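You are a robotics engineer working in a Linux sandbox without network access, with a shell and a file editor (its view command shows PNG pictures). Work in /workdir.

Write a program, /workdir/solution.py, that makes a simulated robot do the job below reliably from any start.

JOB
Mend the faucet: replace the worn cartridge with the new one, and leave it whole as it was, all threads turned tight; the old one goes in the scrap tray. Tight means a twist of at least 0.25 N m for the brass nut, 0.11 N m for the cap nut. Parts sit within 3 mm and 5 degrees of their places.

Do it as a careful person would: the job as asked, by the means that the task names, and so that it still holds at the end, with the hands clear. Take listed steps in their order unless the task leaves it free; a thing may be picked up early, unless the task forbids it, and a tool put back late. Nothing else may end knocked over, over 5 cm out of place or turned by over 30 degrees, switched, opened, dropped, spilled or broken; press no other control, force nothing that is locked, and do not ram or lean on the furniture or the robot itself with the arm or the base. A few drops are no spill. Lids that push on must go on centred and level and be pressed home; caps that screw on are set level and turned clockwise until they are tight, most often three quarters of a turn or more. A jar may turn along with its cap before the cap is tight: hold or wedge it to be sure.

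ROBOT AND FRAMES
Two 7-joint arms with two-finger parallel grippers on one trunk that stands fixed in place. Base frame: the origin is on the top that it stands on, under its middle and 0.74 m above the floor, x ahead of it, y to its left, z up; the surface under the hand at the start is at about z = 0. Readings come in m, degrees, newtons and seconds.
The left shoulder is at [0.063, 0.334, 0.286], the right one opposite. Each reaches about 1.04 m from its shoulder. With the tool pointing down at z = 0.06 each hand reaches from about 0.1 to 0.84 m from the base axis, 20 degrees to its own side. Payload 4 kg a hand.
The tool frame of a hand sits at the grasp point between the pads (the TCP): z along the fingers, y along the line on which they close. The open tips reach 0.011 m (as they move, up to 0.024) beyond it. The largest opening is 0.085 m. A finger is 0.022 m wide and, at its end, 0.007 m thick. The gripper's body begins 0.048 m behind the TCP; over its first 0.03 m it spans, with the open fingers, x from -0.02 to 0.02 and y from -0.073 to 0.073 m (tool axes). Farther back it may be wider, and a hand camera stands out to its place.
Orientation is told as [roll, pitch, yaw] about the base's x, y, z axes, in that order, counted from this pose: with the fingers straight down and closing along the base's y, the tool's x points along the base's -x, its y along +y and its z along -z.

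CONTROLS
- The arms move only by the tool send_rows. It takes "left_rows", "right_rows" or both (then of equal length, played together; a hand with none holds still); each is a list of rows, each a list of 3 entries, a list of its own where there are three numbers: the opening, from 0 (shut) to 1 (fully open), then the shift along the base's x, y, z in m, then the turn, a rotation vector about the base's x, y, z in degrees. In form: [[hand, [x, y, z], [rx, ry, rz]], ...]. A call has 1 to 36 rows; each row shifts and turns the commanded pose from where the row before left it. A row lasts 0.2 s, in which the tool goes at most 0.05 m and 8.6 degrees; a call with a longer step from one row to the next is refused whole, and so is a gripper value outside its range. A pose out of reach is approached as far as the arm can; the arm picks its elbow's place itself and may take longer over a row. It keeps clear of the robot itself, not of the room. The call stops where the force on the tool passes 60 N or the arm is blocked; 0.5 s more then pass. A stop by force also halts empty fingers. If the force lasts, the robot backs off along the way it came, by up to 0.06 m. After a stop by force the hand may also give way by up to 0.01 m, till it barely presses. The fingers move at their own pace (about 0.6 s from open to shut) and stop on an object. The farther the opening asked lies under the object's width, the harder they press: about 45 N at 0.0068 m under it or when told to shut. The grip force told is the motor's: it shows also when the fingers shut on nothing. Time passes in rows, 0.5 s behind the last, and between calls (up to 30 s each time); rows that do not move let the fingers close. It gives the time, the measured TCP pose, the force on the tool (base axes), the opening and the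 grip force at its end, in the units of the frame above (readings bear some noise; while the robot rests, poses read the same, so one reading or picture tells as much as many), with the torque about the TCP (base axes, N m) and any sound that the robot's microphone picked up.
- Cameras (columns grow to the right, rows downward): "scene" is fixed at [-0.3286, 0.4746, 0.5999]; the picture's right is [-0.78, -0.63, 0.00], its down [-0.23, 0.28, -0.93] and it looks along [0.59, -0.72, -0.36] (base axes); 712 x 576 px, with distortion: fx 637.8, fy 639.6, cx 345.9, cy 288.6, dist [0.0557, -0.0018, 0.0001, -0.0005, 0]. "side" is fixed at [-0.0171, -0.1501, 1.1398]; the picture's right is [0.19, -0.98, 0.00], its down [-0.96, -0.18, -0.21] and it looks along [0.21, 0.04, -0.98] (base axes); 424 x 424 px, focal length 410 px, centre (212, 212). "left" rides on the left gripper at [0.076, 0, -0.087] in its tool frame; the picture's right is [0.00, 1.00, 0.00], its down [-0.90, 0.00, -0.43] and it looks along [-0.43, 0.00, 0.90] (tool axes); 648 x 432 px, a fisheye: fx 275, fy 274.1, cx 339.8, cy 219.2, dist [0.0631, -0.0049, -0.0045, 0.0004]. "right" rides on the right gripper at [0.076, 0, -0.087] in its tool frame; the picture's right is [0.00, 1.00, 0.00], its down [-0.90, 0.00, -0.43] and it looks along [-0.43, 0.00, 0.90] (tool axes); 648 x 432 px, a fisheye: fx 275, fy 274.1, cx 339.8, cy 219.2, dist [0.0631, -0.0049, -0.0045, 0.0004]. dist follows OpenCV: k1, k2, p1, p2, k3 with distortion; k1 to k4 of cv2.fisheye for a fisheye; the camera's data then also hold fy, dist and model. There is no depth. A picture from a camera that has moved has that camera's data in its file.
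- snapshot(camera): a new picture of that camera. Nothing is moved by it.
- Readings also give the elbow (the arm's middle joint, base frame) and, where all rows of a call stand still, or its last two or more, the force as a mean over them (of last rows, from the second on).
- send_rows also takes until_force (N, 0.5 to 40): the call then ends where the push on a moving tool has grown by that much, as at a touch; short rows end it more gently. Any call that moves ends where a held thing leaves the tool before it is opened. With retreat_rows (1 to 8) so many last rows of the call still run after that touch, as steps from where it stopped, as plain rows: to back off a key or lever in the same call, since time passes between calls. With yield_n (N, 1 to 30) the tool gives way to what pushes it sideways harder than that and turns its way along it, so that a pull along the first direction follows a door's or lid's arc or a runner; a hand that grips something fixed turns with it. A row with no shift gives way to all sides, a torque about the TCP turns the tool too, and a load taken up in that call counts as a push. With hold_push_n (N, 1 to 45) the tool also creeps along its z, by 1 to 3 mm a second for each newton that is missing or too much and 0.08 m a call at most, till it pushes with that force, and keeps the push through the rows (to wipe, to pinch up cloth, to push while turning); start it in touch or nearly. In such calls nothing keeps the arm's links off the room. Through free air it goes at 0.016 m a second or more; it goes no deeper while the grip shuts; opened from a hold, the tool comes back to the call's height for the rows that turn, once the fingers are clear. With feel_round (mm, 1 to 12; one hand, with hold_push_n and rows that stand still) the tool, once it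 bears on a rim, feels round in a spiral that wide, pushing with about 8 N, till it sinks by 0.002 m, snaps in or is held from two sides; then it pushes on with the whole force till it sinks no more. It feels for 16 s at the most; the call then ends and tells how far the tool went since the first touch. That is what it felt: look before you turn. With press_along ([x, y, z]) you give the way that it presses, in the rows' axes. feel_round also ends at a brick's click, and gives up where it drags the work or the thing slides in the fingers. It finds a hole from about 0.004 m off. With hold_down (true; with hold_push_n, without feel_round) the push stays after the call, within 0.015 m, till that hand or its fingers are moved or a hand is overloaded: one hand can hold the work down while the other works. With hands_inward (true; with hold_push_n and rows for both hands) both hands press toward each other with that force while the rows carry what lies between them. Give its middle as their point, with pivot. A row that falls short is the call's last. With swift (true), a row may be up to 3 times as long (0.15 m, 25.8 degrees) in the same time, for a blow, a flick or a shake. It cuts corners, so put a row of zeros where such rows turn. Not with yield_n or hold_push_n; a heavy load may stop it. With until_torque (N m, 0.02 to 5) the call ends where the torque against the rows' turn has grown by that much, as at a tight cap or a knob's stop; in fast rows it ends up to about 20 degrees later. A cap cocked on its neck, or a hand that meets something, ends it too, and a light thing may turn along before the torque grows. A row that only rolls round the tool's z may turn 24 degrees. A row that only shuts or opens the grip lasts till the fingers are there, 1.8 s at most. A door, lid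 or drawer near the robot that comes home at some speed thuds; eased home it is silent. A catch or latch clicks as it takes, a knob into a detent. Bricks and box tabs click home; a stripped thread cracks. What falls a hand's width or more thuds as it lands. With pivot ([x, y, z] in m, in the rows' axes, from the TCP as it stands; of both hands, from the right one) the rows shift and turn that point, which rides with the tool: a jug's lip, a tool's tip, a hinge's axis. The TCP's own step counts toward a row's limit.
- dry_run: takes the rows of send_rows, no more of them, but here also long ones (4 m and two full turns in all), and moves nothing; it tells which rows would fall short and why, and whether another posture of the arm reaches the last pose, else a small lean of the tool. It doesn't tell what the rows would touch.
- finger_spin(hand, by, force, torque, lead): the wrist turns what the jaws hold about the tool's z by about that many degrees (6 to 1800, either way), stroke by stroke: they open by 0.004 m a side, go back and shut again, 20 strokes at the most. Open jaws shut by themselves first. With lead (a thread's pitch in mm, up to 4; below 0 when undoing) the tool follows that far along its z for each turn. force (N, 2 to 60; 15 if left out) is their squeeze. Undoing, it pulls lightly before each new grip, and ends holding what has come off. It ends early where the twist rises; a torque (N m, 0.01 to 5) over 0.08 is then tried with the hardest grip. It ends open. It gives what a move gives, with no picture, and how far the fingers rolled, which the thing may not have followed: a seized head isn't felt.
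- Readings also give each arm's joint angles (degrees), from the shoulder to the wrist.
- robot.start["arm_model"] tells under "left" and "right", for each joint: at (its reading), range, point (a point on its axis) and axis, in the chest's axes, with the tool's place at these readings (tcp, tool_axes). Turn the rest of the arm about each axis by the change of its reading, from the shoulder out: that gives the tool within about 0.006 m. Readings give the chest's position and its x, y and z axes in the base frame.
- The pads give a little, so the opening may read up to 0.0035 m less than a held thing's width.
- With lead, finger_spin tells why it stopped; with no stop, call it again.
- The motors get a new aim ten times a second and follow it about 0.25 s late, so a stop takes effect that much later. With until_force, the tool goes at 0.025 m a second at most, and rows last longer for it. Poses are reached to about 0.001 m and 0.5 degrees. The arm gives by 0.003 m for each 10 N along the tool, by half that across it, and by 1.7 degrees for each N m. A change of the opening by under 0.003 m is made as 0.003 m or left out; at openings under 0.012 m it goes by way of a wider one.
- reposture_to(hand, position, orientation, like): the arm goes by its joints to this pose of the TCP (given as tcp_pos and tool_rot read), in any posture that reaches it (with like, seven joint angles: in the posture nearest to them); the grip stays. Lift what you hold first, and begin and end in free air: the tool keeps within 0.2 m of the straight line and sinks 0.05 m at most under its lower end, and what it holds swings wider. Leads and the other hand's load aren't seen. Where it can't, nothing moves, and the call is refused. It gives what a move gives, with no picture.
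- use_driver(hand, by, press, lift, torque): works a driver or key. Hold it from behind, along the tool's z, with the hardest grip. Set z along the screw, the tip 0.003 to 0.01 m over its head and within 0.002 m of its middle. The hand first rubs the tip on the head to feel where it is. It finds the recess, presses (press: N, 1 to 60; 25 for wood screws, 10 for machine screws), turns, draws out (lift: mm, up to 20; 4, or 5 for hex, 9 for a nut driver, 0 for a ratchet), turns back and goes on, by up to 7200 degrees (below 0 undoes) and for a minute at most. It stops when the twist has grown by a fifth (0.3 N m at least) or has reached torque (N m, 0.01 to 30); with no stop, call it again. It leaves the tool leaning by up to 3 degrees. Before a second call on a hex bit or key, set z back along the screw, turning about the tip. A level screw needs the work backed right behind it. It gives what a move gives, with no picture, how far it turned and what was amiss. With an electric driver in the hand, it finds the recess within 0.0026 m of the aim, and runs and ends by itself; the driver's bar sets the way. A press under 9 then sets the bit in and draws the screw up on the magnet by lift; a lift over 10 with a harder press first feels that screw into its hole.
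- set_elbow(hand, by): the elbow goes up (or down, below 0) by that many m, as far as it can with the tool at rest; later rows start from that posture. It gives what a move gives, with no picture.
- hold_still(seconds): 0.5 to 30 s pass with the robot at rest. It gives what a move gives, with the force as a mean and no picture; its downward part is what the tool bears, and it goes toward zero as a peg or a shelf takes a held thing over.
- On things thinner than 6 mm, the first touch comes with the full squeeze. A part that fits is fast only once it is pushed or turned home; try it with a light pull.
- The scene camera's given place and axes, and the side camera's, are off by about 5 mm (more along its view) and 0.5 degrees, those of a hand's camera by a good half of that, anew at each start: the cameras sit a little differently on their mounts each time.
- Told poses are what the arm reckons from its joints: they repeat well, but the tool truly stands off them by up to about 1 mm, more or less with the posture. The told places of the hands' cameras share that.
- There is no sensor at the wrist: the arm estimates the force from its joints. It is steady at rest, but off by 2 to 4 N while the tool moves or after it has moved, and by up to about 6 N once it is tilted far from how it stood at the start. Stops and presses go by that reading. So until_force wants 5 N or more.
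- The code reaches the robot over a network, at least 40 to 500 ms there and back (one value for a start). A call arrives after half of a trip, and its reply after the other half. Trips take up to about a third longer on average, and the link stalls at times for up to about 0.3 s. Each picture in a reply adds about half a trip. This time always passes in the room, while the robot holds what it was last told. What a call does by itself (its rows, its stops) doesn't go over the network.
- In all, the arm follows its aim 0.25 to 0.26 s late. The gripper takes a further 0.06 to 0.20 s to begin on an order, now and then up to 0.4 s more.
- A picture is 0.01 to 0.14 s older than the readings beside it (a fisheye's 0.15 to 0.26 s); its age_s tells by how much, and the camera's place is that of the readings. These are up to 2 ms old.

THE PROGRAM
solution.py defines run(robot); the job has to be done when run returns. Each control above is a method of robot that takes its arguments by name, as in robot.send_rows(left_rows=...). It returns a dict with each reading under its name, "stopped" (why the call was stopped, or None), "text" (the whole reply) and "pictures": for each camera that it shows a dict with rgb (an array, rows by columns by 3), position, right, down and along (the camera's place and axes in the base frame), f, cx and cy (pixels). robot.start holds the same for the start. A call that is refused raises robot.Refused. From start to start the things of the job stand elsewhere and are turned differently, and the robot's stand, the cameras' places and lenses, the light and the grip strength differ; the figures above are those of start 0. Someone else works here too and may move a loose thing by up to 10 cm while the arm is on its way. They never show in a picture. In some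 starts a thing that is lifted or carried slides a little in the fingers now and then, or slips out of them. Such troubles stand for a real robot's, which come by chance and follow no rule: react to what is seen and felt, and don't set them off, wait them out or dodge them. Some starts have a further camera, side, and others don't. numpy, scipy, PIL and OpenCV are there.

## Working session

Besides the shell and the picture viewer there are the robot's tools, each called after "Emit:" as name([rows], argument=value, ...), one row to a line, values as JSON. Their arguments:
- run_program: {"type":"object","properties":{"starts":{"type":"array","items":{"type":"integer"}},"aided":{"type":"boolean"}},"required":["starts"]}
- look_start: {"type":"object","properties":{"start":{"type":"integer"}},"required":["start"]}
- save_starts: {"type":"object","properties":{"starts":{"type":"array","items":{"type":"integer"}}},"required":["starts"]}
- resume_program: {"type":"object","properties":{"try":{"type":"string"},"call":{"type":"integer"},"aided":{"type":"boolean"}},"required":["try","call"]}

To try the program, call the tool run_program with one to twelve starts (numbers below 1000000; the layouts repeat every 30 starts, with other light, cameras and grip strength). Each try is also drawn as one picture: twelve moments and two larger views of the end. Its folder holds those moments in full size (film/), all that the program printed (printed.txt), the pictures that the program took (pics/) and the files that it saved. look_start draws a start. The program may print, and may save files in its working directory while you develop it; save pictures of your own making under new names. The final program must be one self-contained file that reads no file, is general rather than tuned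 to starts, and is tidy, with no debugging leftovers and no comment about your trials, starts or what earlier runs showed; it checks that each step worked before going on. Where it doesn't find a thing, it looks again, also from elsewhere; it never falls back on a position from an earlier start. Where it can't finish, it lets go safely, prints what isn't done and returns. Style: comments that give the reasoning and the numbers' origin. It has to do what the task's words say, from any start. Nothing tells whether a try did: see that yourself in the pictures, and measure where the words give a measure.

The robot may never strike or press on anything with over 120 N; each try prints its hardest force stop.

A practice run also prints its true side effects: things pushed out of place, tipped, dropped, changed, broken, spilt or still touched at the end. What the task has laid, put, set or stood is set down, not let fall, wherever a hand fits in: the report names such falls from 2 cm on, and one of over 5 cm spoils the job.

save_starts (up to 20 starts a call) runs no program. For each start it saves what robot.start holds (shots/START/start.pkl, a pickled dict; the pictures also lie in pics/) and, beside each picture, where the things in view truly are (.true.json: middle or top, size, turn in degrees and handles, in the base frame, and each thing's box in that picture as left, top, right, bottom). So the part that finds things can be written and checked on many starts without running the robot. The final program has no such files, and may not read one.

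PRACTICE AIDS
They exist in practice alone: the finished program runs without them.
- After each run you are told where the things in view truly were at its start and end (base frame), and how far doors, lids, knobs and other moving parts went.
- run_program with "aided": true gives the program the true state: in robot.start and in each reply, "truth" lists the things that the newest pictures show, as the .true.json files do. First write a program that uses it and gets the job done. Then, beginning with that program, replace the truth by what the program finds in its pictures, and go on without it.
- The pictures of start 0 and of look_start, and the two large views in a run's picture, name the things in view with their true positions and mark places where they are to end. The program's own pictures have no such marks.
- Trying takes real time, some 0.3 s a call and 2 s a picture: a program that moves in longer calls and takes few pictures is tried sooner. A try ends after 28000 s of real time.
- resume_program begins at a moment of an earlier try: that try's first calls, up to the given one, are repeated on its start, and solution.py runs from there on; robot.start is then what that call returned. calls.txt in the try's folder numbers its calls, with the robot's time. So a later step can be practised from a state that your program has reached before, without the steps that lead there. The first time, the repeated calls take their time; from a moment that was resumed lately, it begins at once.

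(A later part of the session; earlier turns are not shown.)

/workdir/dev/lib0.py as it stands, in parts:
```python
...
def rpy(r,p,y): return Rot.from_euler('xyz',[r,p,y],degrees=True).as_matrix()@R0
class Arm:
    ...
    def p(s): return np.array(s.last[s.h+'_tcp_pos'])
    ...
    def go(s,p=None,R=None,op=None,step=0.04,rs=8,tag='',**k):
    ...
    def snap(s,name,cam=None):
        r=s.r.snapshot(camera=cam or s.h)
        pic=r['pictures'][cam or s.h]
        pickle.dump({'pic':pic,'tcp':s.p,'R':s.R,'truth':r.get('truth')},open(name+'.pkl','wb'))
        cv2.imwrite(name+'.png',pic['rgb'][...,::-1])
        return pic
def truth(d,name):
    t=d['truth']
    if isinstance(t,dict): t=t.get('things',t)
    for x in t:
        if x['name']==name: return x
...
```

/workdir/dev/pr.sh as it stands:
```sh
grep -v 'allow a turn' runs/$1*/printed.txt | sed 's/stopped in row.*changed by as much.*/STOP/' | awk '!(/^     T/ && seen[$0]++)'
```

```bash
cd /workdir; sh dev/pr.sh 008 | cut -c1-200
```

```text
grip t 353.6 p [0.3252, -0.0995, 0.1708] r [-0.1, 0.0, -90.3] F [-0.1, 0.7, 0.0] T [-0.25, 0.09, 0.18] op 0.0405 g 0.1 j7 49.0 
 t 354.6 p [0.3245, -0.1001, 0.2499] r [0.2, 0.2, -89.8] F [0.5, 0.4, -1.5] T [0.0, 0.05, -0.08] op 0.0405 g 0.1 j7 49.4 
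 t 357.2 p [0.4396, -0.4706, 0.2493] r [-0.3, -0.1, -90.2] F [-1.4, 2.1, -0.8] T [-0.37, 0.0, -0.11] op 0.0644 g 0.0 j7 117.6 
 t 359.1 p [0.441, -0.4697, 0.023] r [-0.1, -0.1, -90.1] F [0.7, 0.1, 0.7] T [-0.12, 0.36, -0.15] op 0.0644 g 0.0 j7 127.9 
fix t 359.9 p [0.4397, -0.4702, 0.0235] r [0.4, 0.1, -89.6] F [0.0, -0.4, -0.1] T [0.04, 0.08, -0.13] op 0.0644 g 0.0 j7 128.9 
grip t 361.4 p [0.4398, -0.4702, 0.0236] r [0.4, 0.1, -89.6] F [0.1, -0.4, 0.0] T [0.06, 0.09, -0.13] op 0.0464 g 36.5 j7 128.9 
 t 363.4 p [0.4394, -0.4702, 0.2603] r [-0.1, -0.2, -90.2] F [0.5, 0.7, -2.6] T [-0.17, -0.09, -0.06] op 0.0464 g 35.9 j7 116.7 
 t 366.1 p [0.3257, -0.0994, 0.2607] r [-0.2, 0.1, -89.8] F [0.2, -1.0, -2.0] T [0.08, -0.22, -0.29] op 0.0464 g 36.0 j7 49.6 
roll t 368.9 p [0.3262, -0.1, 0.2598] r [-0.1, 0.0, 59.8] F [-0.1, 0.2, -0.9] T [0.02, -0.09, -0.1] op 0.0464 g 36.6 j7 139.1 
 t 369.8 p [0.3241, -0.0996, 0.2256] r [-0.1, 0.1, 60.3] F [0.9, -0.3, -0.5] T [0.08, 0.14, 0.0] op 0.0464 g 36.1 j7 137.3 
fix t 370.6 p [0.3253, -0.1003, 0.2244] r [0.0, 0.1, 60.2] F [0.3, 0.1, -0.2] T [-0.11, -0.05, -0.03] op 0.0464 g 36.4 j7 137.5 
fix t 371.4 p [0.3255, -0.1005, 0.2252] r [0.3, -0.2, 59.7] F [0.1, 0.8, -1.2] T [-0.18, 0.13, -0.01] op 0.0464 g 36.2 j7 137.2 
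 t 372.2 p [0.3243, -0.0995, 0.1902] r [0.0, 0.1, 60.2] F [0.5, -0.3, -1.5] T [0.11, 0.22, 0.1] op 0.0464 g 36.6 j7 135.3 
fix t 373.2 p [0.3258, -0.1001, 0.1902] r [0.0, 0.1, 59.6] F [0.1, 0.4, -0.8] T [0.07, 0.03, 0.03] op 0.0464 g 36.0 j7 135.1 
fix t 374.2 p [0.3245, -0.0996, 0.1897] r [0.0, 0.1, 60.2] F [0.2, 0.4, -0.8] T [0.07, -0.07, -0.03] op 0.0464 g 36.5 j7 135.3 
     T new cartridge [0.325, -0.1, 0.148] [0.035, 0.035, 0.1] 168.0 0 [0.098, 0.198]
     T brass nut [0.325, -0.1, 0.175] [0.048, 0.048, 0.018] 103.0 0 [0.166, 0.185]
     T trim dome [0.451, -0.391, 0.016] [0.055, 0.055, 0.032] -90.0 0 [0.0, 0.032]
     T faucet lever [0.45, -0.161, 0.013] [0.115, 0.04, 0.026] -90.0 0 [0.0, 0.026]
     T cap nut [0.45, -0.3, 0.008] [0.027, 0.027, 0.015] -3.0 0 [0.0, 0.015]
     T worn cartridge [0.319, -0.324, 0.054] [0.035, 0.035, 0.1] -90.0 0 [0.004, 0.104]
down t 377.0 p [0.3249, -0.0999, 0.1578] r [0.1, -0.1, 60.2] F [1.2, 0.3, -0.4] T [-0.18, 0.27, -0.06] op 0.0464 g 36.0 j7 133.1 STOP
     T brass nut [0.325, -0.1, 0.143] [0.048, 0.048, 0.018] 103.0 0 [0.134, 0.152]
preload t 378.1 p [0.3249, -0.0999, 0.1578] r [0.2, -0.1, 60.2] F [1.1, -0.3, 2.1] T [-0.17, 0.25, -0.03] op 0.0464 g 36.1 j7 133.2 
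screw t 382.3 p [0.3246, -0.0995, 0.1565] r [-0.1, -0.5, 120.0] F [-5.7, 0.6, 4.1] T [0.2, 0.2, -0.07] op 0.0461 g 35.9 j7 -45.0 
     T brass nut [0.325, -0.1, 0.142] [0.048, 0.048, 0.018] 164.0 0 [0.133, 0.151]
grip t 384.4 p [0.3248, -0.0995, 0.1566] r [-0.2, -0.5, 119.5] F [0.8, -0.6, -0.2] T [0.04, 0.16, -0.12] op 0.0604 g 0.1 j7 -45.3 
back t 388.7 p [0.3258, -0.0997, 0.1551] r [0.1, -0.2, 60.2] F [0.0, 1.0, -1.0] T [-0.08, -0.15, 0.06] op 0.0604 g 0.0 j7 137.6 
grip t 389.9 p [0.3253, -0.0994, 0.1551] r [0.2, -0.2, 60.1] F [-1.3, 3.4, -0.8] T [-0.16, -0.18, -0.06] op 0.0464 g 36.4 j7 137.6 
screw t 394.2 p [0.3245, -0.0991, 0.1543] r [-0.2, -0.4, 119.9] F [-3.4, -1.9, 0.0] T [-0.15, 0.23, 0.06] op 0.0464 g 35.9 j7 -42.8 
     T brass nut [0.325, -0.1, 0.141] [0.048, 0.048, 0.018] -136.0 0 [0.132, 0.15]
grip t 396.3 p [0.3246, -0.0989, 0.1544] r [-0.2, -0.3, 119.4] F [0.5, 0.5, -1.2] T [-0.26, 0.11, 0.03] op 0.0604 g 0.0 j7 -43.3 
back t 400.6 p [0.3253, -0.0994, 0.1537] r [0.2, -0.4, 60.4] F [1.0, -0.5, -0.9] T [0.13, 0.12, -0.3] op 0.0604 g 0.1 j7 135.4 
grip t 401.9 p [0.3251, -0.0991, 0.1534] r [-0.2, -0.1, 60.3] F [-0.6, 2.6, -1.0] T [-0.1, -0.06, -0.12] op 0.0464 g 36.1 j7 135.1 
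slow t 405.3 p [0.3253, -0.1, 0.1532] r [0.0, -0.2, 0.1] F [2.1, 1.1, -1.0] T [-0.57, -0.18, -0.16] op 0.0464 g 35.3 j7 84.5 
slow t 407.9 p [0.3251, -0.1006, 0.1526] r [-0.1, -0.1, -60.0] F [-1.9, -3.6, 0.0] T [0.43, -0.62, -0.04] op 0.0461 g 35.4 j7 36.4 
slow t 411.3 p [0.3244, -0.1006, 0.1525] r [0.0, -0.4, -119.7] F [-2.6, -3.2, -0.9] T [-0.01, 0.07, -0.12] op 0.0461 g 35.3 j7 -10.3 
slow t 414.7 p [0.324, -0.1, 0.1523] r [0.1, -0.4, 179.8] F [-2.0, -1.7, -0.8] T [0.06, 0.33, 0.06] op 0.0461 g 35.1 j7 -58.7 
slow t 417.4 p [0.3245, -0.0991, 0.1522] r [0.1, -0.4, 120.3] F [-3.5, -1.2, -1.2] T [-0.24, 0.15, 0.0] op 0.0461 g 34.9 j7 -109.6 
     T brass nut [0.325, -0.1, 0.139] [0.048, 0.048, 0.018] -76.0 0 [0.13, 0.148]
grip t 419.4 p [0.3246, -0.099, 0.1523] r [0.1, -0.4, 120.3] F [0.3, -0.4, -1.9] T [-0.17, -0.09, -0.02] op 0.0604 g 0.0 j7 -109.6 
back t 424.6 p [0.3254, -0.0992, 0.154] r [0.1, -0.2, 60.2] F [0.7, -0.3, -0.3] T [-0.11, -0.1, -0.09] op 0.0604 g 0.2 j7 129.2 
grip t 425.9 p [0.3251, -0.0997, 0.1543] r [0.2, -0.2, 60.1] F [0.2, -0.4, 1.8] T [0.15, 0.15, -0.06] op 0.0461 g 36.7 j7 129.3 
slow t 429.3 p [0.325, -0.1001, 0.1536] r [0.1, -0.1, 0.2] F [0.4, 4.0, -0.7] T [-0.61, -0.09, -0.02] op 0.0461 g 36.5 j7 76.5 
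slow t 433.9 p [0.3248, -0.1005, 0.1533] r [-0.1, 0.1, -59.9] F [-0.8, -0.6, -1.1] T [-0.35, 0.3, -0.07] op 0.0461 g 36.2 j7 26.4 
slow t 436.8 p [0.3248, -0.1004, 0.1529] r [-0.2, -0.2, -118.3] F [-1.7, 0.4, -0.3] T [-0.27, -0.43, -0.61] op 0.0461 g 36.8 j7 -19.4 stopped in row 10 (right hand): the torque grew by the amount aske
     | stopped in row 10 (right hand): the torque grew by the amount asked; the commanded pose is now the measured one
     T brass nut [0.325, -0.1, 0.139] [0.048, 0.048, 0.018] 107.0 0 [0.13, 0.148]
step t 437.8 p [0.3248, -0.1004, 0.1529] r [-0.2, -0.1, -120.4] F [0.4, -0.1, 1.3] T [-0.29, 0.29, 0.48] op 0.0461 g 36.4 j7 -21.0 
step t 438.7 p [0.3247, -0.1004, 0.1529] r [-0.1, -0.1, -123.0] F [-0.1, 0.1, 2.0] T [-0.18, 0.1, 0.66] op 0.0461 g 36.8 j7 -23.0 
     T brass nut [0.325, -0.1, 0.139] [0.048, 0.048, 0.018] 102.0 0 [0.13, 0.148]
grip t 439.9 p [0.3248, -0.1004, 0.1528] r [-0.1, 0.0, -123.8] F [0.0, 0.2, 0.2] T [-0.02, -0.18, -0.02] op 0.0644 g 0.0 j7 -23.6 
 t 441.3 p [0.3246, -0.1004, 0.2512] r [-0.1, 0.1, -123.8] F [0.4, 0.1, -1.4] T [-0.13, 0.01, -0.21] op 0.0644 g 0.1 j7 -14.3 
 t 442.9 p [0.3248, -0.1, 0.2503] r [0.2, -0.2, -90.1] F [0.3, 0.2, -0.7] T [-0.21, -0.13, 0.06] op 0.0644 g 0.1 j7 10.6 
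 t 443.7 p [0.3248, -0.1, 0.2503] r [0.1, -0.2, -90.1] F [0.5, 0.4, -0.9] T [-0.18, -0.04, 0.05] op 0.0644 g 0.1 j7 10.6 
 t 446.7 p [0.4502, -0.3899, 0.2498] r [-0.3, 0.2, -89.8] F [-0.2, 0.3, -1.4] T [-0.06, -0.19, 0.07] op 0.0712 g 0.1 j7 49.9 
 t 449.3 p [0.4516, -0.3913, 0.0245] r [0.1, -0.1, -90.0] F [-1.0, -0.3, -1.3] T [0.07, -0.2, -0.04] op 0.0712 g 0.1 j7 33.6 
fix t 450.1 p [0.4502, -0.3905, 0.023] r [0.1, -0.1, -89.9] F [-0.3, 0.1, -1.4] T [0.01, -0.23, -0.02] op 0.0712 g 0.0 j7 33.3 
fix t 451.1 p [0.4504, -0.3908, 0.0243] r [-0.1, 0.4, -90.5] F [0.5, -0.5, -2.0] T [0.12, -0.03, -0.09] op 0.0712 g 0.1 j7 33.6 
grip t 452.6 p [0.4504, -0.3908, 0.0243] r [-0.1, 0.4, -90.4] F [0.5, -0.4, -1.9] T [0.11, -0.05, -0.11] op 0.0547 g 45.6 j7 33.5 
 t 454.4 p [0.4504, -0.3904, 0.2602] r [-0.2, 0.1, -89.8] F [-0.2, 0.9, -2.2] T [-0.3, 0.0, -0.06] op 0.0547 g 46.2 j7 50.9 
 t 456.7 p [0.3242, -0.0998, 0.2604] r [0.1, -0.4, -89.9] F [0.9, -1.4, -1.0] T [0.4, 0.18, -0.1] op 0.0547 g 45.5 j7 12.4 
 t 457.5 p [0.3256, -0.1006, 0.2244] r [-0.2, 0.2, -90.3] F [0.2, -2.0, -0.9] T [0.11, -0.08, 0.02] op 0.0547 g 45.7 j7 9.5 
fix t 458.3 p [0.3251, -0.1001, 0.2254] r [0.0, -0.3, -89.8] F [0.3, -1.3, -2.0] T [0.15, -0.05, 0.02] op 0.0547 g 45.7 j7 9.6 
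 t 459.3 p [0.3252, -0.0999, 0.1796] r [0.2, 0.2, -89.9] F [0.6, -0.6, -0.4] T [0.1, -0.01, 0.09] op 0.0547 g 45.6 j7 6.0 
down t 461.7 p [0.325, -0.1005, 0.1549] r [0.1, 0.2, -89.9] F [0.4, 0.7, 0.1] T [-0.15, 0.08, -0.14] op 0.0547 g 45.7 j7 3.1 STOP
     T trim dome [0.325, -0.1, 0.146] [0.055, 0.055, 0.032] -89.0 0 [0.13, 0.163]
press t 462.7 p [0.325, -0.1005, 0.1548] r [0.1, 0.2, -89.9] F [0.2, 0.4, 2.1] T [-0.14, 0.11, -0.14] op 0.0547 g 45.8 j7 3.2 
press t 463.5 p [0.325, -0.1003, 0.1547] r [0.1, 0.3, -89.9] F [-0.5, -0.8, 7.4] T [-0.13, 0.15, -0.14] op 0.0547 g 45.5 j7 3.2 
press t 464.4 p [0.3249, -0.1002, 0.1547] r [0.1, 0.2, -89.9] F [-0.9, -1.4, 10.1] T [-0.14, 0.17, -0.14] op 0.0547 g 46.2 j7 3.2 
press t 465.2 p [0.3249, -0.1002, 0.1546] r [0.1, 0.2, -89.9] F [-1.3, -2.5, 15.3] T [-0.15, 0.19, -0.13] op 0.0547 g 45.7 j7 3.2 
press t 466.0 p [0.3249, -0.1001, 0.1546] r [0.1, 0.2, -89.9] F [-1.7, -3.1, 17.9] T [-0.16, 0.21, -0.13] op 0.0547 g 45.7 j7 3.1 
press t 466.8 p [0.3249, -0.1001, 0.1545] r [0.2, 0.2, -89.9] F [-2.3, -4.2, 23.0] T [-0.18, 0.2, -0.14] op 0.0547 g 45.9 j7 3.1 
press t 467.7 p [0.325, -0.0995, 0.1541] r [0.3, 0.1, -89.9] F [-2.7, -4.4, 24.6] T [-0.17, 0.11, -0.12] op 0.0547 g 45.9 j7 3.0 
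press t 468.5 p [0.3251, -0.0997, 0.153] r [0.3, 0.2, -89.9] F [-3.4, -3.7, 25.5] T [-0.08, 0.09, -0.1] op 0.0547 g 46.0 j7 3.0 
     T trim dome [0.325, -0.1, 0.146] [0.055, 0.055, 0.032] -89.0 0 [0.13, 0.162]
relax t 469.5 p [0.3251, -0.0998, 0.1531] r [0.2, 0.2, -89.9] F [-2.0, -1.3, 12.9] T [-0.05, 0.03, -0.09] op 0.0547 g 45.8 j7 3.1 
grip t 471.0 p [0.325, -0.0999, 0.1532] r [0.1, 0.2, -90.0] F [0.7, -0.1, -0.8] T [0.02, -0.03, -0.1] op 0.0704 g 0.0 j7 3.1 
 t 472.9 p [0.3253, -0.1002, 0.2449] r [0.1, -0.3, -90.0] F [-0.1, 0.2, -1.1] T [-0.12, -0.15, -0.09] op 0.0704 g 0.1 j7 11.4 
 t 475.1 p [0.45, -0.1981, 0.2502] r [-0.1, 0.1, -90.1] F [-0.4, 0.2, -0.3] T [0.01, -0.02, 0.12] op 0.0564 g 0.1 j7 31.4 
 t 476.9 p [0.4495, -0.1989, 0.0253] r [-0.2, 0.1, -90.1] F [1.3, 0.2, -1.3] T [0.08, 0.03, 0.03] op 0.0564 g 0.0 j7 13.6 
fix t 478.5 p [0.4506, -0.2003, 0.0254] r [0.1, -0.3, -90.1] F [0.7, 0.2, -1.3] T [-0.14, 0.04, -0.16] op 0.0564 g 0.1 j7 13.3 
fix t 479.3 p [0.4497, -0.1995, 0.0251] r [0.3, 0.2, -89.7] F [0.6, 0.2, -1.4] T [0.04, 0.09, -0.14] op 0.0564 g 0.0 j7 13.4 
grip t 481.1 p [0.4498, -0.1996, 0.025] r [0.2, 0.1, -89.7] F [0.0, 0.0, -1.1] T [0.01, 0.09, -0.15] op 0.0399 g 46.3 j7 13.5 
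 t 483.1 p [0.449, -0.1995, 0.2611] r [0.0, 0.0, -90.2] F [0.5, 0.6, -2.9] T [-0.23, 0.01, -0.14] op 0.0399 g 46.0 j7 32.1 
 t 484.5 p [0.3248, -0.1006, 0.2599] r [0.1, -0.1, -90.2] F [0.7, -0.7, -1.8] T [0.03, 0.2, 0.04] op 0.0399 g 45.8 j7 13.4 
 t 485.4 p [0.3257, -0.0995, 0.2272] r [0.0, 0.0, -89.6] F [-0.5, 0.0, -1.2] T [-0.01, -0.22, -0.11] op 0.0399 g 46.0 j7 10.9 
fix t 486.2 p [0.3256, -0.0999, 0.2281] r [-0.2, 0.4, -90.2] F [-0.1, 0.3, -2.1] T [-0.17, -0.11, -0.08] op 0.0399 g 45.5 j7 10.9 
fix t 487.0 p [0.3246, -0.1003, 0.2279] r [0.0, -0.1, -90.2] F [0.1, -0.3, -1.8] T [0.0, 0.01, -0.08] op 0.0399 g 45.9 j7 10.5 
     T faucet lever [0.325, -0.062, 0.216] [0.115, 0.04, 0.026] -90.0 0 [0.202, 0.229]
down t 490.4 p [0.3249, -0.1008, 0.1894] r [0.0, -0.1, -89.7] F [0.5, -1.1, 1.2] T [-0.09, -0.06, 0.2] op 0.0399 g 46.1 j7 8.0 STOP
     T faucet lever [0.325, -0.062, 0.177] [0.115, 0.04, 0.026] -89.0 0 [0.164, 0.191]
grip t 491.6 p [0.3248, -0.1007, 0.1894] r [-0.1, -0.1, -89.7] F [0.5, -0.2, 0.3] T [-0.08, -0.04, 0.2] op 0.0559 g 0.1 j7 8.0 
 t 492.6 p [0.3242, -0.1005, 0.2503] r [0.1, 0.1, -90.2] F [-0.8, 0.1, -2.1] T [-0.14, 0.07, -0.23] op 0.0559 g 0.0 j7 13.3 
 t 495.2 p [0.4505, -0.2986, 0.2492] r [0.1, -0.1, -89.7] F [-0.4, 0.5, -1.6] T [-0.2, -0.05, -0.15] op 0.0428 g 0.1 j7 42.1 
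 t 497.7 p [0.4501, -0.3007, 0.026] r [0.1, 0.0, -90.2] F [0.7, -0.5, -1.7] T [0.05, 0.09, -0.08] op 0.0428 g 0.0 j7 23.5 
fix t 498.8 p [0.4509, -0.2995, 0.0256] r [-0.1, -0.1, -89.9] F [-0.2, -0.1, -1.3] T [-0.03, -0.06, 0.03] op 0.0428 g 0.1 j7 24.0 
fix t 500.4 p [0.4489, -0.3009, 0.0246] r [-0.1, -0.1, -89.9] F [0.2, 0.8, 0.0] T [-0.13, -0.1, -0.05] op 0.0428 g 0.1 j7 23.8 
grip t 502.0 p [0.4489, -0.3009, 0.0244] r [-0.1, -0.1, -89.9] F [1.1, 1.0, -0.6] T [-0.14, 0.13, 0.02] op 0.0269 g 46.0 j7 23.8 
 t 503.8 p [0.4499, -0.2993, 0.2608] r [0.0, 0.4, -90.3] F [0.2, 1.1, -1.6] T [-0.1, 0.1, 0.03] op 0.0269 g 45.5 j7 43.2 
 t 505.8 p [0.3252, -0.0994, 0.2599] r [0.1, -0.2, -89.7] F [0.9, -0.4, -0.8] T [0.01, -0.03, -0.02] op 0.0269 g 46.2 j7 14.4 
roll t 508.6 p [0.3257, -0.1001, 0.2608] r [0.1, -0.1, 60.2] F [0.3, 1.1, -1.5] T [-0.32, -0.04, -0.03] op 0.0269 g 45.9 j7 130.2 
 t 509.4 p [0.3251, -0.0999, 0.2269] r [0.2, -0.1, 60.0] F [-0.8, -0.1, 0.0] T [-0.01, -0.07, 0.07] op 0.0269 g 46.3 j7 130.7 
fix t 510.2 p [0.3249, -0.0997, 0.2283] r [-0.2, 0.2, 60.0] F [0.5, 0.1, 0.0] T [0.04, 0.05, -0.01] op 0.0269 g 45.6 j7 130.7 
     T faucet lever [0.324, -0.062, 0.177] [0.115, 0.04, 0.026] -89.0 1 [0.164, 0.191]
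     T cap nut [0.325, -0.1, 0.211] [0.027, 0.027, 0.015] 147.0 0 [0.204, 0.219]
down t 512.2 p [0.3245, -0.1004, 0.2166] r [-0.2, 0.2, 60.1] F [-0.6, 0.5, -0.1] T [-0.25, -0.04, 0.01] op 0.0269 g 46.2 j7 130.1 STOP
     T cap nut [0.325, -0.1, 0.2] [0.027, 0.027, 0.015] 147.0 0 [0.192, 0.207]
preload t 513.2 p [0.3245, -0.1004, 0.2166] r [-0.2, 0.2, 60.1] F [-0.9, 0.1, 2.0] T [-0.26, -0.04, 0.01] op 0.0269 g 46.0 j7 130.1 
screw t 517.6 p [0.325, -0.1002, 0.2161] r [-0.4, -0.6, 119.9] F [-2.1, 1.4, 4.0] T [-0.12, 0.16, -0.1] op 0.0269 g 45.7 j7 -48.4 
     T cap nut [0.325, -0.1, 0.199] [0.027, 0.027, 0.015] -153.0 0 [0.191, 0.207]
grip t 519.4 p [0.3251, -0.1002, 0.2161] r [-0.4, -0.7, 119.8] F [0.1, 0.5, 0.1] T [-0.09, 0.01, -0.15] op 0.0388 g 0.1 j7 -48.5 
back t 523.9 p [0.3252, -0.1003, 0.2144] r [0.0, -0.3, 60.0] F [1.0, 0.3, -0.7] T [-0.07, 0.13, -0.16] op 0.0388 g 0.0 j7 139.6 
grip t 525.6 p [0.3247, -0.1, 0.2143] r [0.0, -0.2, 59.9] F [0.2, 0.0, -1.2] T [0.0, -0.12, -0.04] op 0.0269 g 45.6 j7 139.5 
screw t 531.3 p [0.3247, -0.0996, 0.2137] r [-0.1, -0.2, 119.8] F [-0.6, -1.9, 0.6] T [0.15, 0.08, -0.24] op 0.0269 g 45.5 j7 -46.0 
     | heard: snap
     T faucet lever [0.343, -0.133, 0.176] [0.115, 0.04, 0.026] 118.0 0 [0.163, 0.189]
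     T cap nut [0.325, -0.1, 0.198] [0.027, 0.027, 0.015] -94.0 0 [0.191, 0.206]
grip t 532.5 p [0.325, -0.0997, 0.2127] r [-0.1, -0.2, 119.8] F [0.0, -0.3, -1.4] T [0.04, 0.01, -0.11] op 0.0388 g 0.0 j7 -46.0 
back t 537.2 p [0.3249, -0.1002, 0.2125] r [0.0, -0.2, 60.0] F [-0.7, -0.1, -0.7] T [0.07, -0.06, -0.01] op 0.0388 g 0.0 j7 135.2 
grip t 538.7 p [0.3246, -0.1, 0.2129] r [0.0, -0.2, 59.9] F [-1.0, 0.2, -0.5] T [0.09, -0.12, -0.07] op 0.0269 g 46.0 j7 135.2 
slow t 540.6 p [0.3246, -0.1, 0.2128] r [0.0, -0.2, 33.5] F [-0.4, -0.3, -0.8] T [-0.01, -0.08, -0.15] op 0.0269 g 45.9 j7 113.7 stopped in row 5 (right hand): the torque grew by the amount asked; the
     | stopped in row 5 (right hand): the torque grew by the amount asked; the commanded pose is now the measured one
     T cap nut [0.325, -0.1, 0.198] [0.027, 0.027, 0.015] -121.0 0 [0.191, 0.206]
step t 541.6 p [0.3246, -0.1, 0.2128] r [0.0, -0.2, 31.3] F [-0.2, -1.0, -1.2] T [-0.04, -0.11, 0.35] op 0.0269 g 46.2 j7 111.9 
step t 542.5 p [0.3246, -0.1, 0.2128] r [0.0, -0.1, 28.1] F [0.0, -0.8, -1.8] T [0.09, -0.13, 0.14] op 0.0269 g 46.0 j7 109.4 
step t 543.3 p [0.3246, -0.0999, 0.2128] r [0.0, -0.1, 25.1] F [0.3, 0.1, -1.1] T [-0.11, -0.07, 0.22] op 0.0269 g 46.3 j7 106.9 
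step t 544.1 p [0.3247, -0.0999, 0.2128] r [0.0, 0.0, 22.1] F [0.8, 0.9, -0.9] T [-0.17, -0.23, 0.31] op 0.0269 g 45.9 j7 104.6 
step t 544.9 p [0.3247, -0.0999, 0.2128] r [0.0, 0.0, 19.3] F [1.0, 0.6, -0.2] T [-0.08, 0.02, 0.2] op 0.0269 g 46.3 j7 102.4 
step t 545.7 p [0.3247, -0.0999, 0.2128] r [0.0, 0.0, 16.0] F [0.0, -0.9, 0.0] T [-0.07, -0.07, 0.08] op 0.0269 g 45.9 j7 99.8 
step t 546.6 p [0.3247, -0.0999, 0.2128] r [0.0, 0.0, 13.3] F [1.1, 0.4, -0.7] T [-0.08, -0.03, 0.11] op 0.0269 g 45.6 j7 97.7 
step t 547.4 p [0.3247, -0.0999, 0.2128] r [0.0, 0.0, 10.2] F [0.3, 0.6, -0.8] T [0.03, 0.0, 0.24] op 0.0269 g 45.7 j7 95.2 
step t 548.2 p [0.3247, -0.0999, 0.2128] r [0.0, 0.0, 7.2] F [0.2, -0.4, 0.6] T [-0.12, -0.14, 0.08] op 0.0269 g 45.9 j7 92.9 
step t 549.0 p [0.3248, -0.0999, 0.2128] r [0.0, 0.0, 4.2] F [0.0, -0.4, -0.5] T [-0.09, 0.04, 0.18] op 0.0269 g 46.2 j7 90.6 
step t 549.8 p [0.3248, -0.0999, 0.2128] r [0.0, 0.0, 1.4] F [0.3, 0.2, -1.5] T [-0.13, -0.18, 0.14] op 0.0269 g 46.0 j7 88.4 
step t 550.7 p [0.3248, -0.1, 0.2128] r [0.0, 0.0, -1.8] F [0.8, 0.0, -1.3] T [-0.22, 0.17, 0.26] op 0.0269 g 45.6 j7 85.5 
step t 551.5 p [0.3248, -0.1, 0.2128] r [-0.1, 0.0, -4.8] F [0.4, -0.9, -1.6] T [0.02, -0.08, 0.21] op 0.0269 g 46.1 j7 83.2 
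step t 552.4 p [0.3248, -0.1, 0.2128] r [0.0, 0.0, -7.6] F [0.8, 0.8, -1.2] T [-0.12, 0.16, 0.16] op 0.0269 g 46.0 j7 81.1 
     T cap nut [0.325, -0.1, 0.198] [0.027, 0.027, 0.015] -163.0 0 [0.19, 0.206]
grip t 553.8 p [0.3248, -0.1, 0.2128] r [0.0, 0.0, -8.2] F [0.8, 0.6, -1.1] T [-0.21, 0.13, -0.1] op 0.0405 g 0.1 j7 80.6 
back t 556.1 p [0.3245, -0.0997, 0.2128] r [0.3, -0.3, 91.8] F [0.4, 0.1, -1.2] T [-0.04, 0.26, 0.06] op 0.0405 g 0.1 j7 161.6 
grip t 557.3 p [0.3246, -0.0997, 0.2133] r [-0.2, -0.5, 91.7] F [0.7, 0.5, 0.7] T [0.11, -0.01, -0.22] op 0.026 g 47.0 j7 161.3 
over t 558.1 p [0.3247, -0.0996, 0.2133] r [-0.1, -0.4, 87.9] F [-1.2, 3.7, -1.0] T [-0.07, -0.25, -0.14] op 0.026 g 46.8 j7 158.2 
over t 558.9 p [0.3247, -0.0997, 0.2133] r [-0.1, -0.5, 84.2] F [-0.5, 3.6, -0.5] T [-0.39, 0.14, -0.18] op 0.026 g 46.9 j7 155.1 
over t 559.8 p [0.3248, -0.0997, 0.2133] r [-0.1, -0.5, 80.2] F [-1.4, 3.8, -1.1] T [-0.13, -0.13, 0.05] op 0.026 g 47.0 j7 151.6 
over t 560.6 p [0.3248, -0.0997, 0.2133] r [-0.1, -0.5, 76.1] F [-0.5, 2.7, -0.8] T [-0.11, -0.26, -0.06] op 0.026 g 47.2 j7 148.2 
over t 561.5 p [0.3248, -0.0996, 0.2133] r [-0.2, -0.3, 72.0] F [-0.7, 1.0, -0.7] T [-0.07, -0.3, -0.11] op 0.026 g 46.6 j7 144.7 
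over t 562.3 p [0.3248, -0.0996, 0.2133] r [-0.2, -0.3, 67.9] F [-0.5, -0.9, -1.0] T [0.02, 0.0, 0.05] op 0.026 g 46.8 j7 141.3 
over t 563.2 p [0.3249, -0.0996, 0.2133] r [-0.2, -0.3, 63.9] F [0.7, 0.1, -0.2] T [-0.1, 0.1, -0.09] op 0.026 g 46.6 j7 137.6 
over t 564.1 p [0.3249, -0.0996, 0.2132] r [-0.2, -0.3, 60.2] F [1.2, 0.5, 1.0] T [-0.13, 0.19, 0.17] op 0.026 g 46.7 j7 134.5 
over t 564.9 p [0.325, -0.0996, 0.2132] r [-0.2, -0.3, 55.8] F [3.4, 2.2, 0.0] T [-0.11, 0.08, 0.2] op 0.026 g 46.5 j7 130.9 
over t 565.7 p [0.325, -0.0997, 0.2132] r [-0.1, -0.4, 51.9] F [3.8, 1.4, -0.8] T [-0.12, -0.01, 0.13] op 0.026 g 47.0 j7 127.6 
over t 566.5 p [0.3251, -0.0995, 0.2133] r [-0.1, -0.4, 48.2] F [4.1, 1.4, -0.6] T [-0.09, 0.28, 0.09] op 0.026 g 46.7 j7 124.6 
over t 567.3 p [0.3251, -0.0995, 0.2133] r [-0.1, -0.4, 44.0] F [4.3, 1.1, -1.5] T [-0.05, 0.15, 0.12] op 0.026 g 46.7 j7 121.2 
over t 568.2 p [0.3251, -0.0996, 0.2133] r [-0.1, -0.4, 40.2] F [3.2, 1.4, -0.4] T [0.02, 0.11, 0.15] op 0.026 g 46.9 j7 118.1 
over t 569.0 p [0.3252, -0.0996, 0.2133] r [0.0, -0.4, 36.2] F [2.3, 1.8, -1.6] T [-0.09, -0.04, 0.04] op 0.026 g 47.0 j7 114.9 
over t 569.8 p [0.3252, -0.0996, 0.2133] r [-0.1, -0.3, 32.0] F [3.5, 1.8, 0.5] T [-0.28, 0.26, 0.18] op 0.026 g 47.1 j7 111.5 
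over t 570.6 p [0.3252, -0.0997, 0.2133] r [0.0, -0.3, 28.3] F [3.1, 2.6, -1.0] T [0.11, 0.18, 0.15] op 0.026 g 46.6 j7 108.0 
     T cap nut [0.325, -0.1, 0.198] [0.027, 0.027, 0.015] 134.0 0 [0.19, 0.205]
grip t 572.0 p [0.3243, -0.1001, 0.2129] r [-0.1, -0.3, 27.7] F [0.8, 1.0, -1.0] T [-0.07, 0.17, -0.11] op 0.0399 g 0.0 j7 107.4 
 t 573.0 p [0.325, -0.1003, 0.2606] r [0.0, -0.4, 27.7] F [0.5, 0.1, -1.5] T [-0.02, 0.17, -0.11] op 0.0399 g 0.1 j7 110.8 
```

```bash
cd /workdir; cat > dev/e7.py <<'E'
def tips(w): return 0.011+0.0131/0.0139*(np.sqrt(0.05715**2-(w/2-0.005)**2)-0.0431)
_orig=Arm.rows
def _rows(s,rows,tag='',**k):
    r=_orig(s,rows,tag,**k)
    for ln in r['text'].split('\n'):
        if 'heard' in ln or 'short' in ln: print('     |',ln)
    return r
Arm.rows=_rows
def rr(op,deg,dz=0,step=24):
    n=int(np.ceil(abs(deg)/step)); return [[op,[0,0,dz/n],[0,0,deg/n]]]*n
def roll(a,deg,dz=0,tag='roll',step=24,**k): a.rows(rr(a.op,deg,dz,step),tag,**k)
def still(op,n=1): return [[op,[0,0,0],[0,0,0]]]*n
def undo(a,w,pitch,n):
    o=(w+0.010)/0.085; g=(w-0.008)/0.085
    roll(a,-150)
    for i in range(n):
        rows=(still(o)+rr(o,-300) if i else [])+still(g)+rr(g,300,pitch*300/360)
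        a.rows(rows,'stroke')
    a.op=g
def drop(a,xy,z,w,R):
    a.go([a.p[0],a.p[1],0.25],None,step=0.02); a.go([*xy,0.25],R); a.go([*xy,z+0.008],R); a.go([*xy,z-0.005],R,step=0.003,until_force=6); a.grip(w+0.016); a.go([*xy,0.25],R)
def press(a,n,fmax=50):
    for k in range(n):
        a.rows([[a.op,[0,0,-0.0015],[0,0,0]]],'press')
        if a.last['right_wrist_force'][2]>fmax or 'snap' in a.last['text']: break
def pull(a,n):
    z0=a.p[2]
    for k in range(n):
        a.rows([[a.op,[0,0,0.001],[0,0,0]]],'pull')
        if a.p[2]>z0+0.002: break
def run(robot):
    print('wall',time.ctime())
    a=Arm(robot,'right'); l=Arm(robot,'left'); c=np.array([0.325,-0.1]); R=rpy(0,0,-90)
    nx=truth(robot.start,'new cartridge')['centre'][0]
    l.go([0.35,0.30,0.44],rpy(0,0,0)); a.last=l.last
    a.rep([0.325,-0.1,0.30],[0,0,-90],like=[41,10,0,90,0,80,49])
    a.go([*c,0.2145],R,op=0.04/0.085); a.go([*c,0.2145],R)
    if nx<0.25:
        a.grip(0.0); roll(a,60,0.0002); a.snap('c0')
        a.spin(by=180,torque=0.15,lead=1.0); a.snap('c1')
        a.spin(by=90,torque=0.25,lead=1.0); a.snap('c2')
        a.grip(0.0); roll(a,40); a.snap('c3')
        for k in range(45):
            roll(a,-3,tag='step')
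            if k%9==8: a.snap('c4')
        a.grip(0.04)
    else:
        undo(a,0.027,0.001,4); a.rows([[a.op,[0,0,0.003],[0,0,0]]],'pull'); a.snap('capoff'); a.go([*c,0.25],None); roll(a,-150)
        drop(a,(0.25,0.05),0.025,0.027,R)
        z=0.166+tips(0.04)
        a.go([*c,0.25],R,op=0.056/0.085); a.go([*c,z],R); a.go([*c,z],R); a.grip(0.0); pull(a,12); a.go([*c,z+0.008],R); a.go([*c,z-0.005],R,step=0.003,until_force=5); a.snap('l0'); press(a,12); a.snap('l1')
        a.go([*c,z],R); pull(a,12); a.go([*c,0.25],R,step=0.01)
        drop(a,(0.17,-0.05),z-0.163,0.04,R)
        z=0.133+tips(0.055)
        a.go([*c,0.25],R,op=0.07/0.085); a.go([*c,z],R); a.go([*c,z],R); a.grip(0.0); pull(a,14); a.go([*c,z+0.008],R); a.go([*c,z-0.005],R,step=0.003,until_force=5); a.snap('d0')
        a.grip(0.07); a.go([*c,0.19],R); a.grip(0.028); a.go([*c,0.18],R,step=0.003,until_force=5); press(a,14); a.snap('d1')
        a.go([*c,0.195],R); a.grip(0.07); a.go([*c,z],R); a.grip(0); pull(a,14); a.go([*c,0.25],R,step=0.01)
        drop(a,(0.2,-0.15),z-0.129,0.055,R)
        z=0.132+tips(0.048)
        a.go([*c,0.25],R,op=0.064/0.085); a.go([*c,z],R); a.go([*c,z],R); a.grip(0.0); a.snap('n0'); roll(a,40,0.0002)
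        a.spin(by=180,torque=0.35,lead=1.5); a.snap('n1')
        a.grip(0.0); roll(a,20); a.snap('n2')
        for k in range(27):
            roll(a,-3,tag='step')
            if k%9==8: a.snap('n3')
        a.grip(0.064)
    print('wall',time.ctime())
E
cat dev/lib0.py dev/e7.py > solution.py
```

```text
(no output)
```

Emit:
run_program(starts=[7,2], aided=true)

```text
start 7: the program ran to its end; ended at 83 s after 65 calls; force stops 0; side effects: none; picture: runs/009_start7/film.png
truly, at the start (base frame, m): new cartridge middle [0.217, -0.103, 0.05], turned 168.0 degrees; trim dome middle [0.325, -0.1, 0.145], turned -90.0 degrees; faucet lever middle [0.325, -0.062, 0.176], turned -90.0 degrees; cap nut middle [0.325, -0.1, 0.197], turned -90.0 degrees; scrap top [0.319, -0.324, 0.004], turned -156.0 degrees; leaflet middle [0.62, 0.212, 0.133], turned -90.0 degrees; scrap tray middle [0.319, -0.324, 0.016], turned -156.0 degrees
truly, at the end (base frame, m): new cartridge middle [0.217, -0.103, 0.05], turned 168.0 degrees; trim dome middle [0.325, -0.1, 0.145], turned -90.0 degrees; faucet lever middle [0.325, -0.062, 0.176], turned -90.0 degrees; cap nut middle [0.325, -0.1, 0.197], turned -90.0 degrees; scrap top [0.319, -0.324, 0.004], turned -156.0 degrees; scrap tray middle [0.319, -0.324, 0.016], turned -156.0 degrees; leaflet middle [0.62, 0.212, 0.133], turned -90.0 degrees
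 T [0.07, -0.15, 0.57] op 0.0264 g 46.5 j7 13.2 
step t 70.6 p [0.325, -0.1, 0.2148] r [-0.2, 0.0, -114.4] F [-0.5, 0.0, 0.0] T [-0.1, -0.31, 0.33] op 0.0269 g 46.6 j7 10.5 
step t 71.4 p [0.3251, -0.0998, 0.2148] r [-0.2, 0.0, -117.5] F [0.0, 0.3, -0.3] T [-0.26, -0.07, 0.56] op 0.0269 g 47.0 j7 7.7 
step t 72.2 p [0.3251, -0.0997, 0.2146] r [-0.2, 0.1, -120.6] F [-0.5, 1.7, -1.2] T [-0.08, -0.1, 0.39] op 0.0269 g 46.9 j7 5.0 
     T new cartridge [0.217, -0.103, 0.05] [0.035, 0.035, 0.1] 168.0 0 [0.0, 0.1]
     T trim dome [0.325, -0.1, 0.145] [0.055, 0.055, 0.032] -90.0 0 [0.129, 0.161]
     T faucet lever [0.325, -0.062, 0.176] [0.115, 0.04, 0.026] -90.0 0 [0.163, 0.189]
     T cap nut [0.325, -0.1, 0.197] [0.027, 0.027, 0.015] -90.0 0 [0.189, 0.204]
step t 74.0 p [0.325, -0.0999, 0.2146] r [-0.3, 0.1, -123.9] F [0.0, 1.0, -2.0] T [-0.3, -0.06, 0.17] op 0.0269 g 46.7 j7 2.2 
step t 74.9 p [0.3249, -0.1, 0.2147] r [-0.2, 0.1, -126.9] F [-0.9, 0.5, -1.3] T [-0.13, -0.13, 0.18] op 0.0269 g 46.7 j7 -0.6 
step t 75.7 p [0.3249, -0.1, 0.2147] r [-0.2, 0.1, -129.9] F [-0.4, 0.5, -0.4] T [-0.15, -0.14, 0.24] op 0.0264 g 46.1 j7 -3.2 
step t 76.5 p [0.3249, -0.0999, 0.2148] r [-0.2, 0.1, -133.1] F [0.4, 0.2, -0.4] T [-0.08, -0.06, 0.42] op 0.0264 g 46.8 j7 -6.2 
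step t 77.3 p [0.3249, -0.0999, 0.2148] r [-0.2, 0.1, -135.6] F [0.2, 0.1, -0.1] T [-0.15, 0.01, 0.41] op 0.026 g 46.9 j7 -8.4 
step t 78.1 p [0.3251, -0.0998, 0.2148] r [-0.2, 0.1, -138.3] F [-0.2, -0.2, -1.1] T [-0.03, -0.28, 0.64] op 0.0264 g 46.3 j7 -10.9 
step t 79.0 p [0.3252, -0.0997, 0.2149] r [-0.1, 0.2, -141.1] F [0.0, 0.3, -1.2] T [-0.16, -0.26, 0.66] op 0.0264 g 46.2 j7 -13.6 
step t 79.8 p [0.3253, -0.0997, 0.2149] r [-0.2, 0.2, -144.6] F [0.5, 0.2, -1.8] T [-0.03, -0.19, 0.68] op 0.0269 g 47.0 j7 -16.7 
step t 80.6 p [0.3253, -0.0997, 0.2149] r [-0.2, 0.3, -147.5] F [-0.1, -0.3, -1.8] T [-0.04, -0.16, 0.54] op 0.0269 g 46.8 j7 -19.3 
     T new cartridge [0.217, -0.103, 0.05] [0.035, 0.035, 0.1] 168.0 0 [0.0, 0.1]
     T trim dome [0.325, -0.1, 0.145] [0.055, 0.055, 0.032] -90.0 0 [0.129, 0.161]
     T faucet lever [0.325, -0.062, 0.176] [0.115, 0.04, 0.026] -90.0 0 [0.163, 0.189]
     T cap nut [0.325, -0.1, 0.197] [0.027, 0.027, 0.015] -91.0 0 [0.189, 0.204]
grip t 83.0 p [0.3252, -0.0997, 0.2147] r [-0.2, 0.2, -148.6] F [-0.1, 0.7, 0.1] T [-0.02, -0.02, -0.21] op 0.0396 g 0.1 j7 -20.4 
     | right joints allow a turn about the tool's z of: [170.0, -260.0]
wall Mon Dec 28 17:40:00 2026

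start 2: the program ran to its end; ended at 191 s after 143 calls; force stops 0; side effects: none; picture: runs/009_start2/film.png
truly, at the start (base frame, m): new cartridge middle [0.457, -0.095, 0.05], turned 6.0 degrees; trim dome middle [0.325, -0.1, 0.145], turned -90.0 degrees; faucet lever middle [0.325, -0.062, 0.176], turned -90.0 degrees; cap nut middle [0.325, -0.1, 0.197], turned -90.0 degrees; scrap top [0.357, -0.332, 0.004], turned -91.0 degrees; scrap tray middle [0.357, -0.332, 0.016], turned -91.0 degrees
truly, at the end (base frame, m): new cartridge middle [0.457, -0.095, 0.05], turned 6.0 degrees; brass nut middle [0.325, -0.1, 0.139], turned -90.0 degrees; trim dome middle [0.201, -0.148, 0.016], turned -89.0 degrees; faucet lever middle [0.17, -0.01, 0.01], turned -89.0 degrees; cap nut middle [0.143, -0.082, 0.014], turned -134.0 degrees; worn cartridge middle [0.325, -0.1, 0.148], turned -91.0 degrees; scrap top [0.357, -0.332, 0.004], turned -91.0 degrees; scrap tray middle [0.357, -0.332, 0.016], turned -91.0 degrees; leaflet middle [0.635, 0.055, 0.133], turned -79.0 degrees
 -0.0991, 0.1527] r [0.0, 0.3, -113.8] F [1.8, 1.2, 0.0] T [-0.01, 0.03, 0.45] op 0.0471 g 30.2 j7 78.4 
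     T new cartridge [0.457, -0.095, 0.05] [0.035, 0.035, 0.1] 6.0 0 [0.0, 0.1]
     T brass nut [0.325, -0.1, 0.139] [0.048, 0.048, 0.018] -89.0 0 [0.13, 0.148]
     T trim dome [0.201, -0.148, 0.016] [0.055, 0.055, 0.032] -89.0 0 [0.0, 0.032]
     T faucet lever [0.17, -0.01, 0.01] [0.115, 0.04, 0.026] -89.0 11 [-0.014, 0.033]
     T cap nut [0.143, -0.082, 0.014] [0.027, 0.027, 0.015] -134.0 90 [-0.003, 0.03]
     T worn cartridge [0.325, -0.1, 0.148] [0.035, 0.035, 0.1] -90.0 0 [0.098, 0.198]
step t 182.2 p [0.3252, -0.0994, 0.1526] r [0.0, 0.2, -116.8] F [-0.8, -0.5, 0.0] T [-0.28, -0.34, 0.42] op 0.0477 g 30.9 j7 75.9 
step t 182.9 p [0.3253, -0.0993, 0.1526] r [0.0, 0.2, -120.0] F [0.4, -0.2, 0.4] T [-0.28, -0.07, 0.37] op 0.0477 g 31.3 j7 73.2 
step t 184.5 p [0.3254, -0.0992, 0.1527] r [0.0, 0.2, -123.6] F [3.1, 0.3, 1.0] T [-0.26, 0.48, -0.08] op 0.0471 g 30.6 j7 70.2 
step t 185.3 p [0.3255, -0.0991, 0.1529] r [-0.1, 0.2, -126.2] F [1.0, 1.3, 0.9] T [-0.48, 0.15, 0.18] op 0.0471 g 30.5 j7 68.0 
step t 186.1 p [0.3256, -0.0991, 0.1531] r [-0.1, 0.2, -129.7] F [1.1, 1.4, 1.6] T [-0.46, 0.04, 0.0] op 0.0467 g 29.2 j7 65.1 
step t 186.8 p [0.3254, -0.0994, 0.1533] r [-0.1, 0.2, -132.8] F [0.2, 1.4, 1.0] T [-0.61, -0.26, 0.03] op 0.0464 g 27.2 j7 62.5 
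step t 187.6 p [0.3257, -0.0991, 0.1534] r [-0.2, 0.2, -134.7] F [2.9, 0.5, 0.8] T [-0.11, 0.42, 0.57] op 0.046 g 27.0 j7 60.8 
step t 189.2 p [0.3253, -0.0996, 0.1534] r [0.0, 0.3, -137.9] F [0.9, 0.5, 1.3] T [-0.39, 0.04, 0.75] op 0.0464 g 28.2 j7 58.2 
step t 189.9 p [0.3257, -0.0992, 0.1533] r [0.0, 0.4, -140.7] F [3.0, 0.3, 0.6] T [-0.23, 0.37, 0.58] op 0.0467 g 29.2 j7 55.8 
     T new cartridge [0.457, -0.095, 0.05] [0.035, 0.035, 0.1] 6.0 0 [0.0, 0.1]
     T brass nut [0.325, -0.1, 0.139] [0.048, 0.048, 0.018] -90.0 0 [0.13, 0.148]
     T trim dome [0.201, -0.148, 0.016] [0.055, 0.055, 0.032] -89.0 0 [0.0, 0.032]
     T faucet lever [0.17, -0.01, 0.01] [0.115, 0.04, 0.026] -89.0 11 [-0.014, 0.033]
     T cap nut [0.143, -0.082, 0.014] [0.027, 0.027, 0.015] -134.0 90 [-0.003, 0.03]
     T worn cartridge [0.325, -0.1, 0.148] [0.035, 0.035, 0.1] -90.0 0 [0.098, 0.198]
grip t 191.1 p [0.3255, -0.0994, 0.1534] r [-0.1, 0.4, -142.0] F [1.6, 1.4, 0.3] T [-0.33, 0.28, -0.18] op 0.064 g 0.0 j7 54.8 
     | right joints allow a turn about the tool's z of: [250.0, -170.0]
wall Mon Dec 28 17:45:08 2026
```

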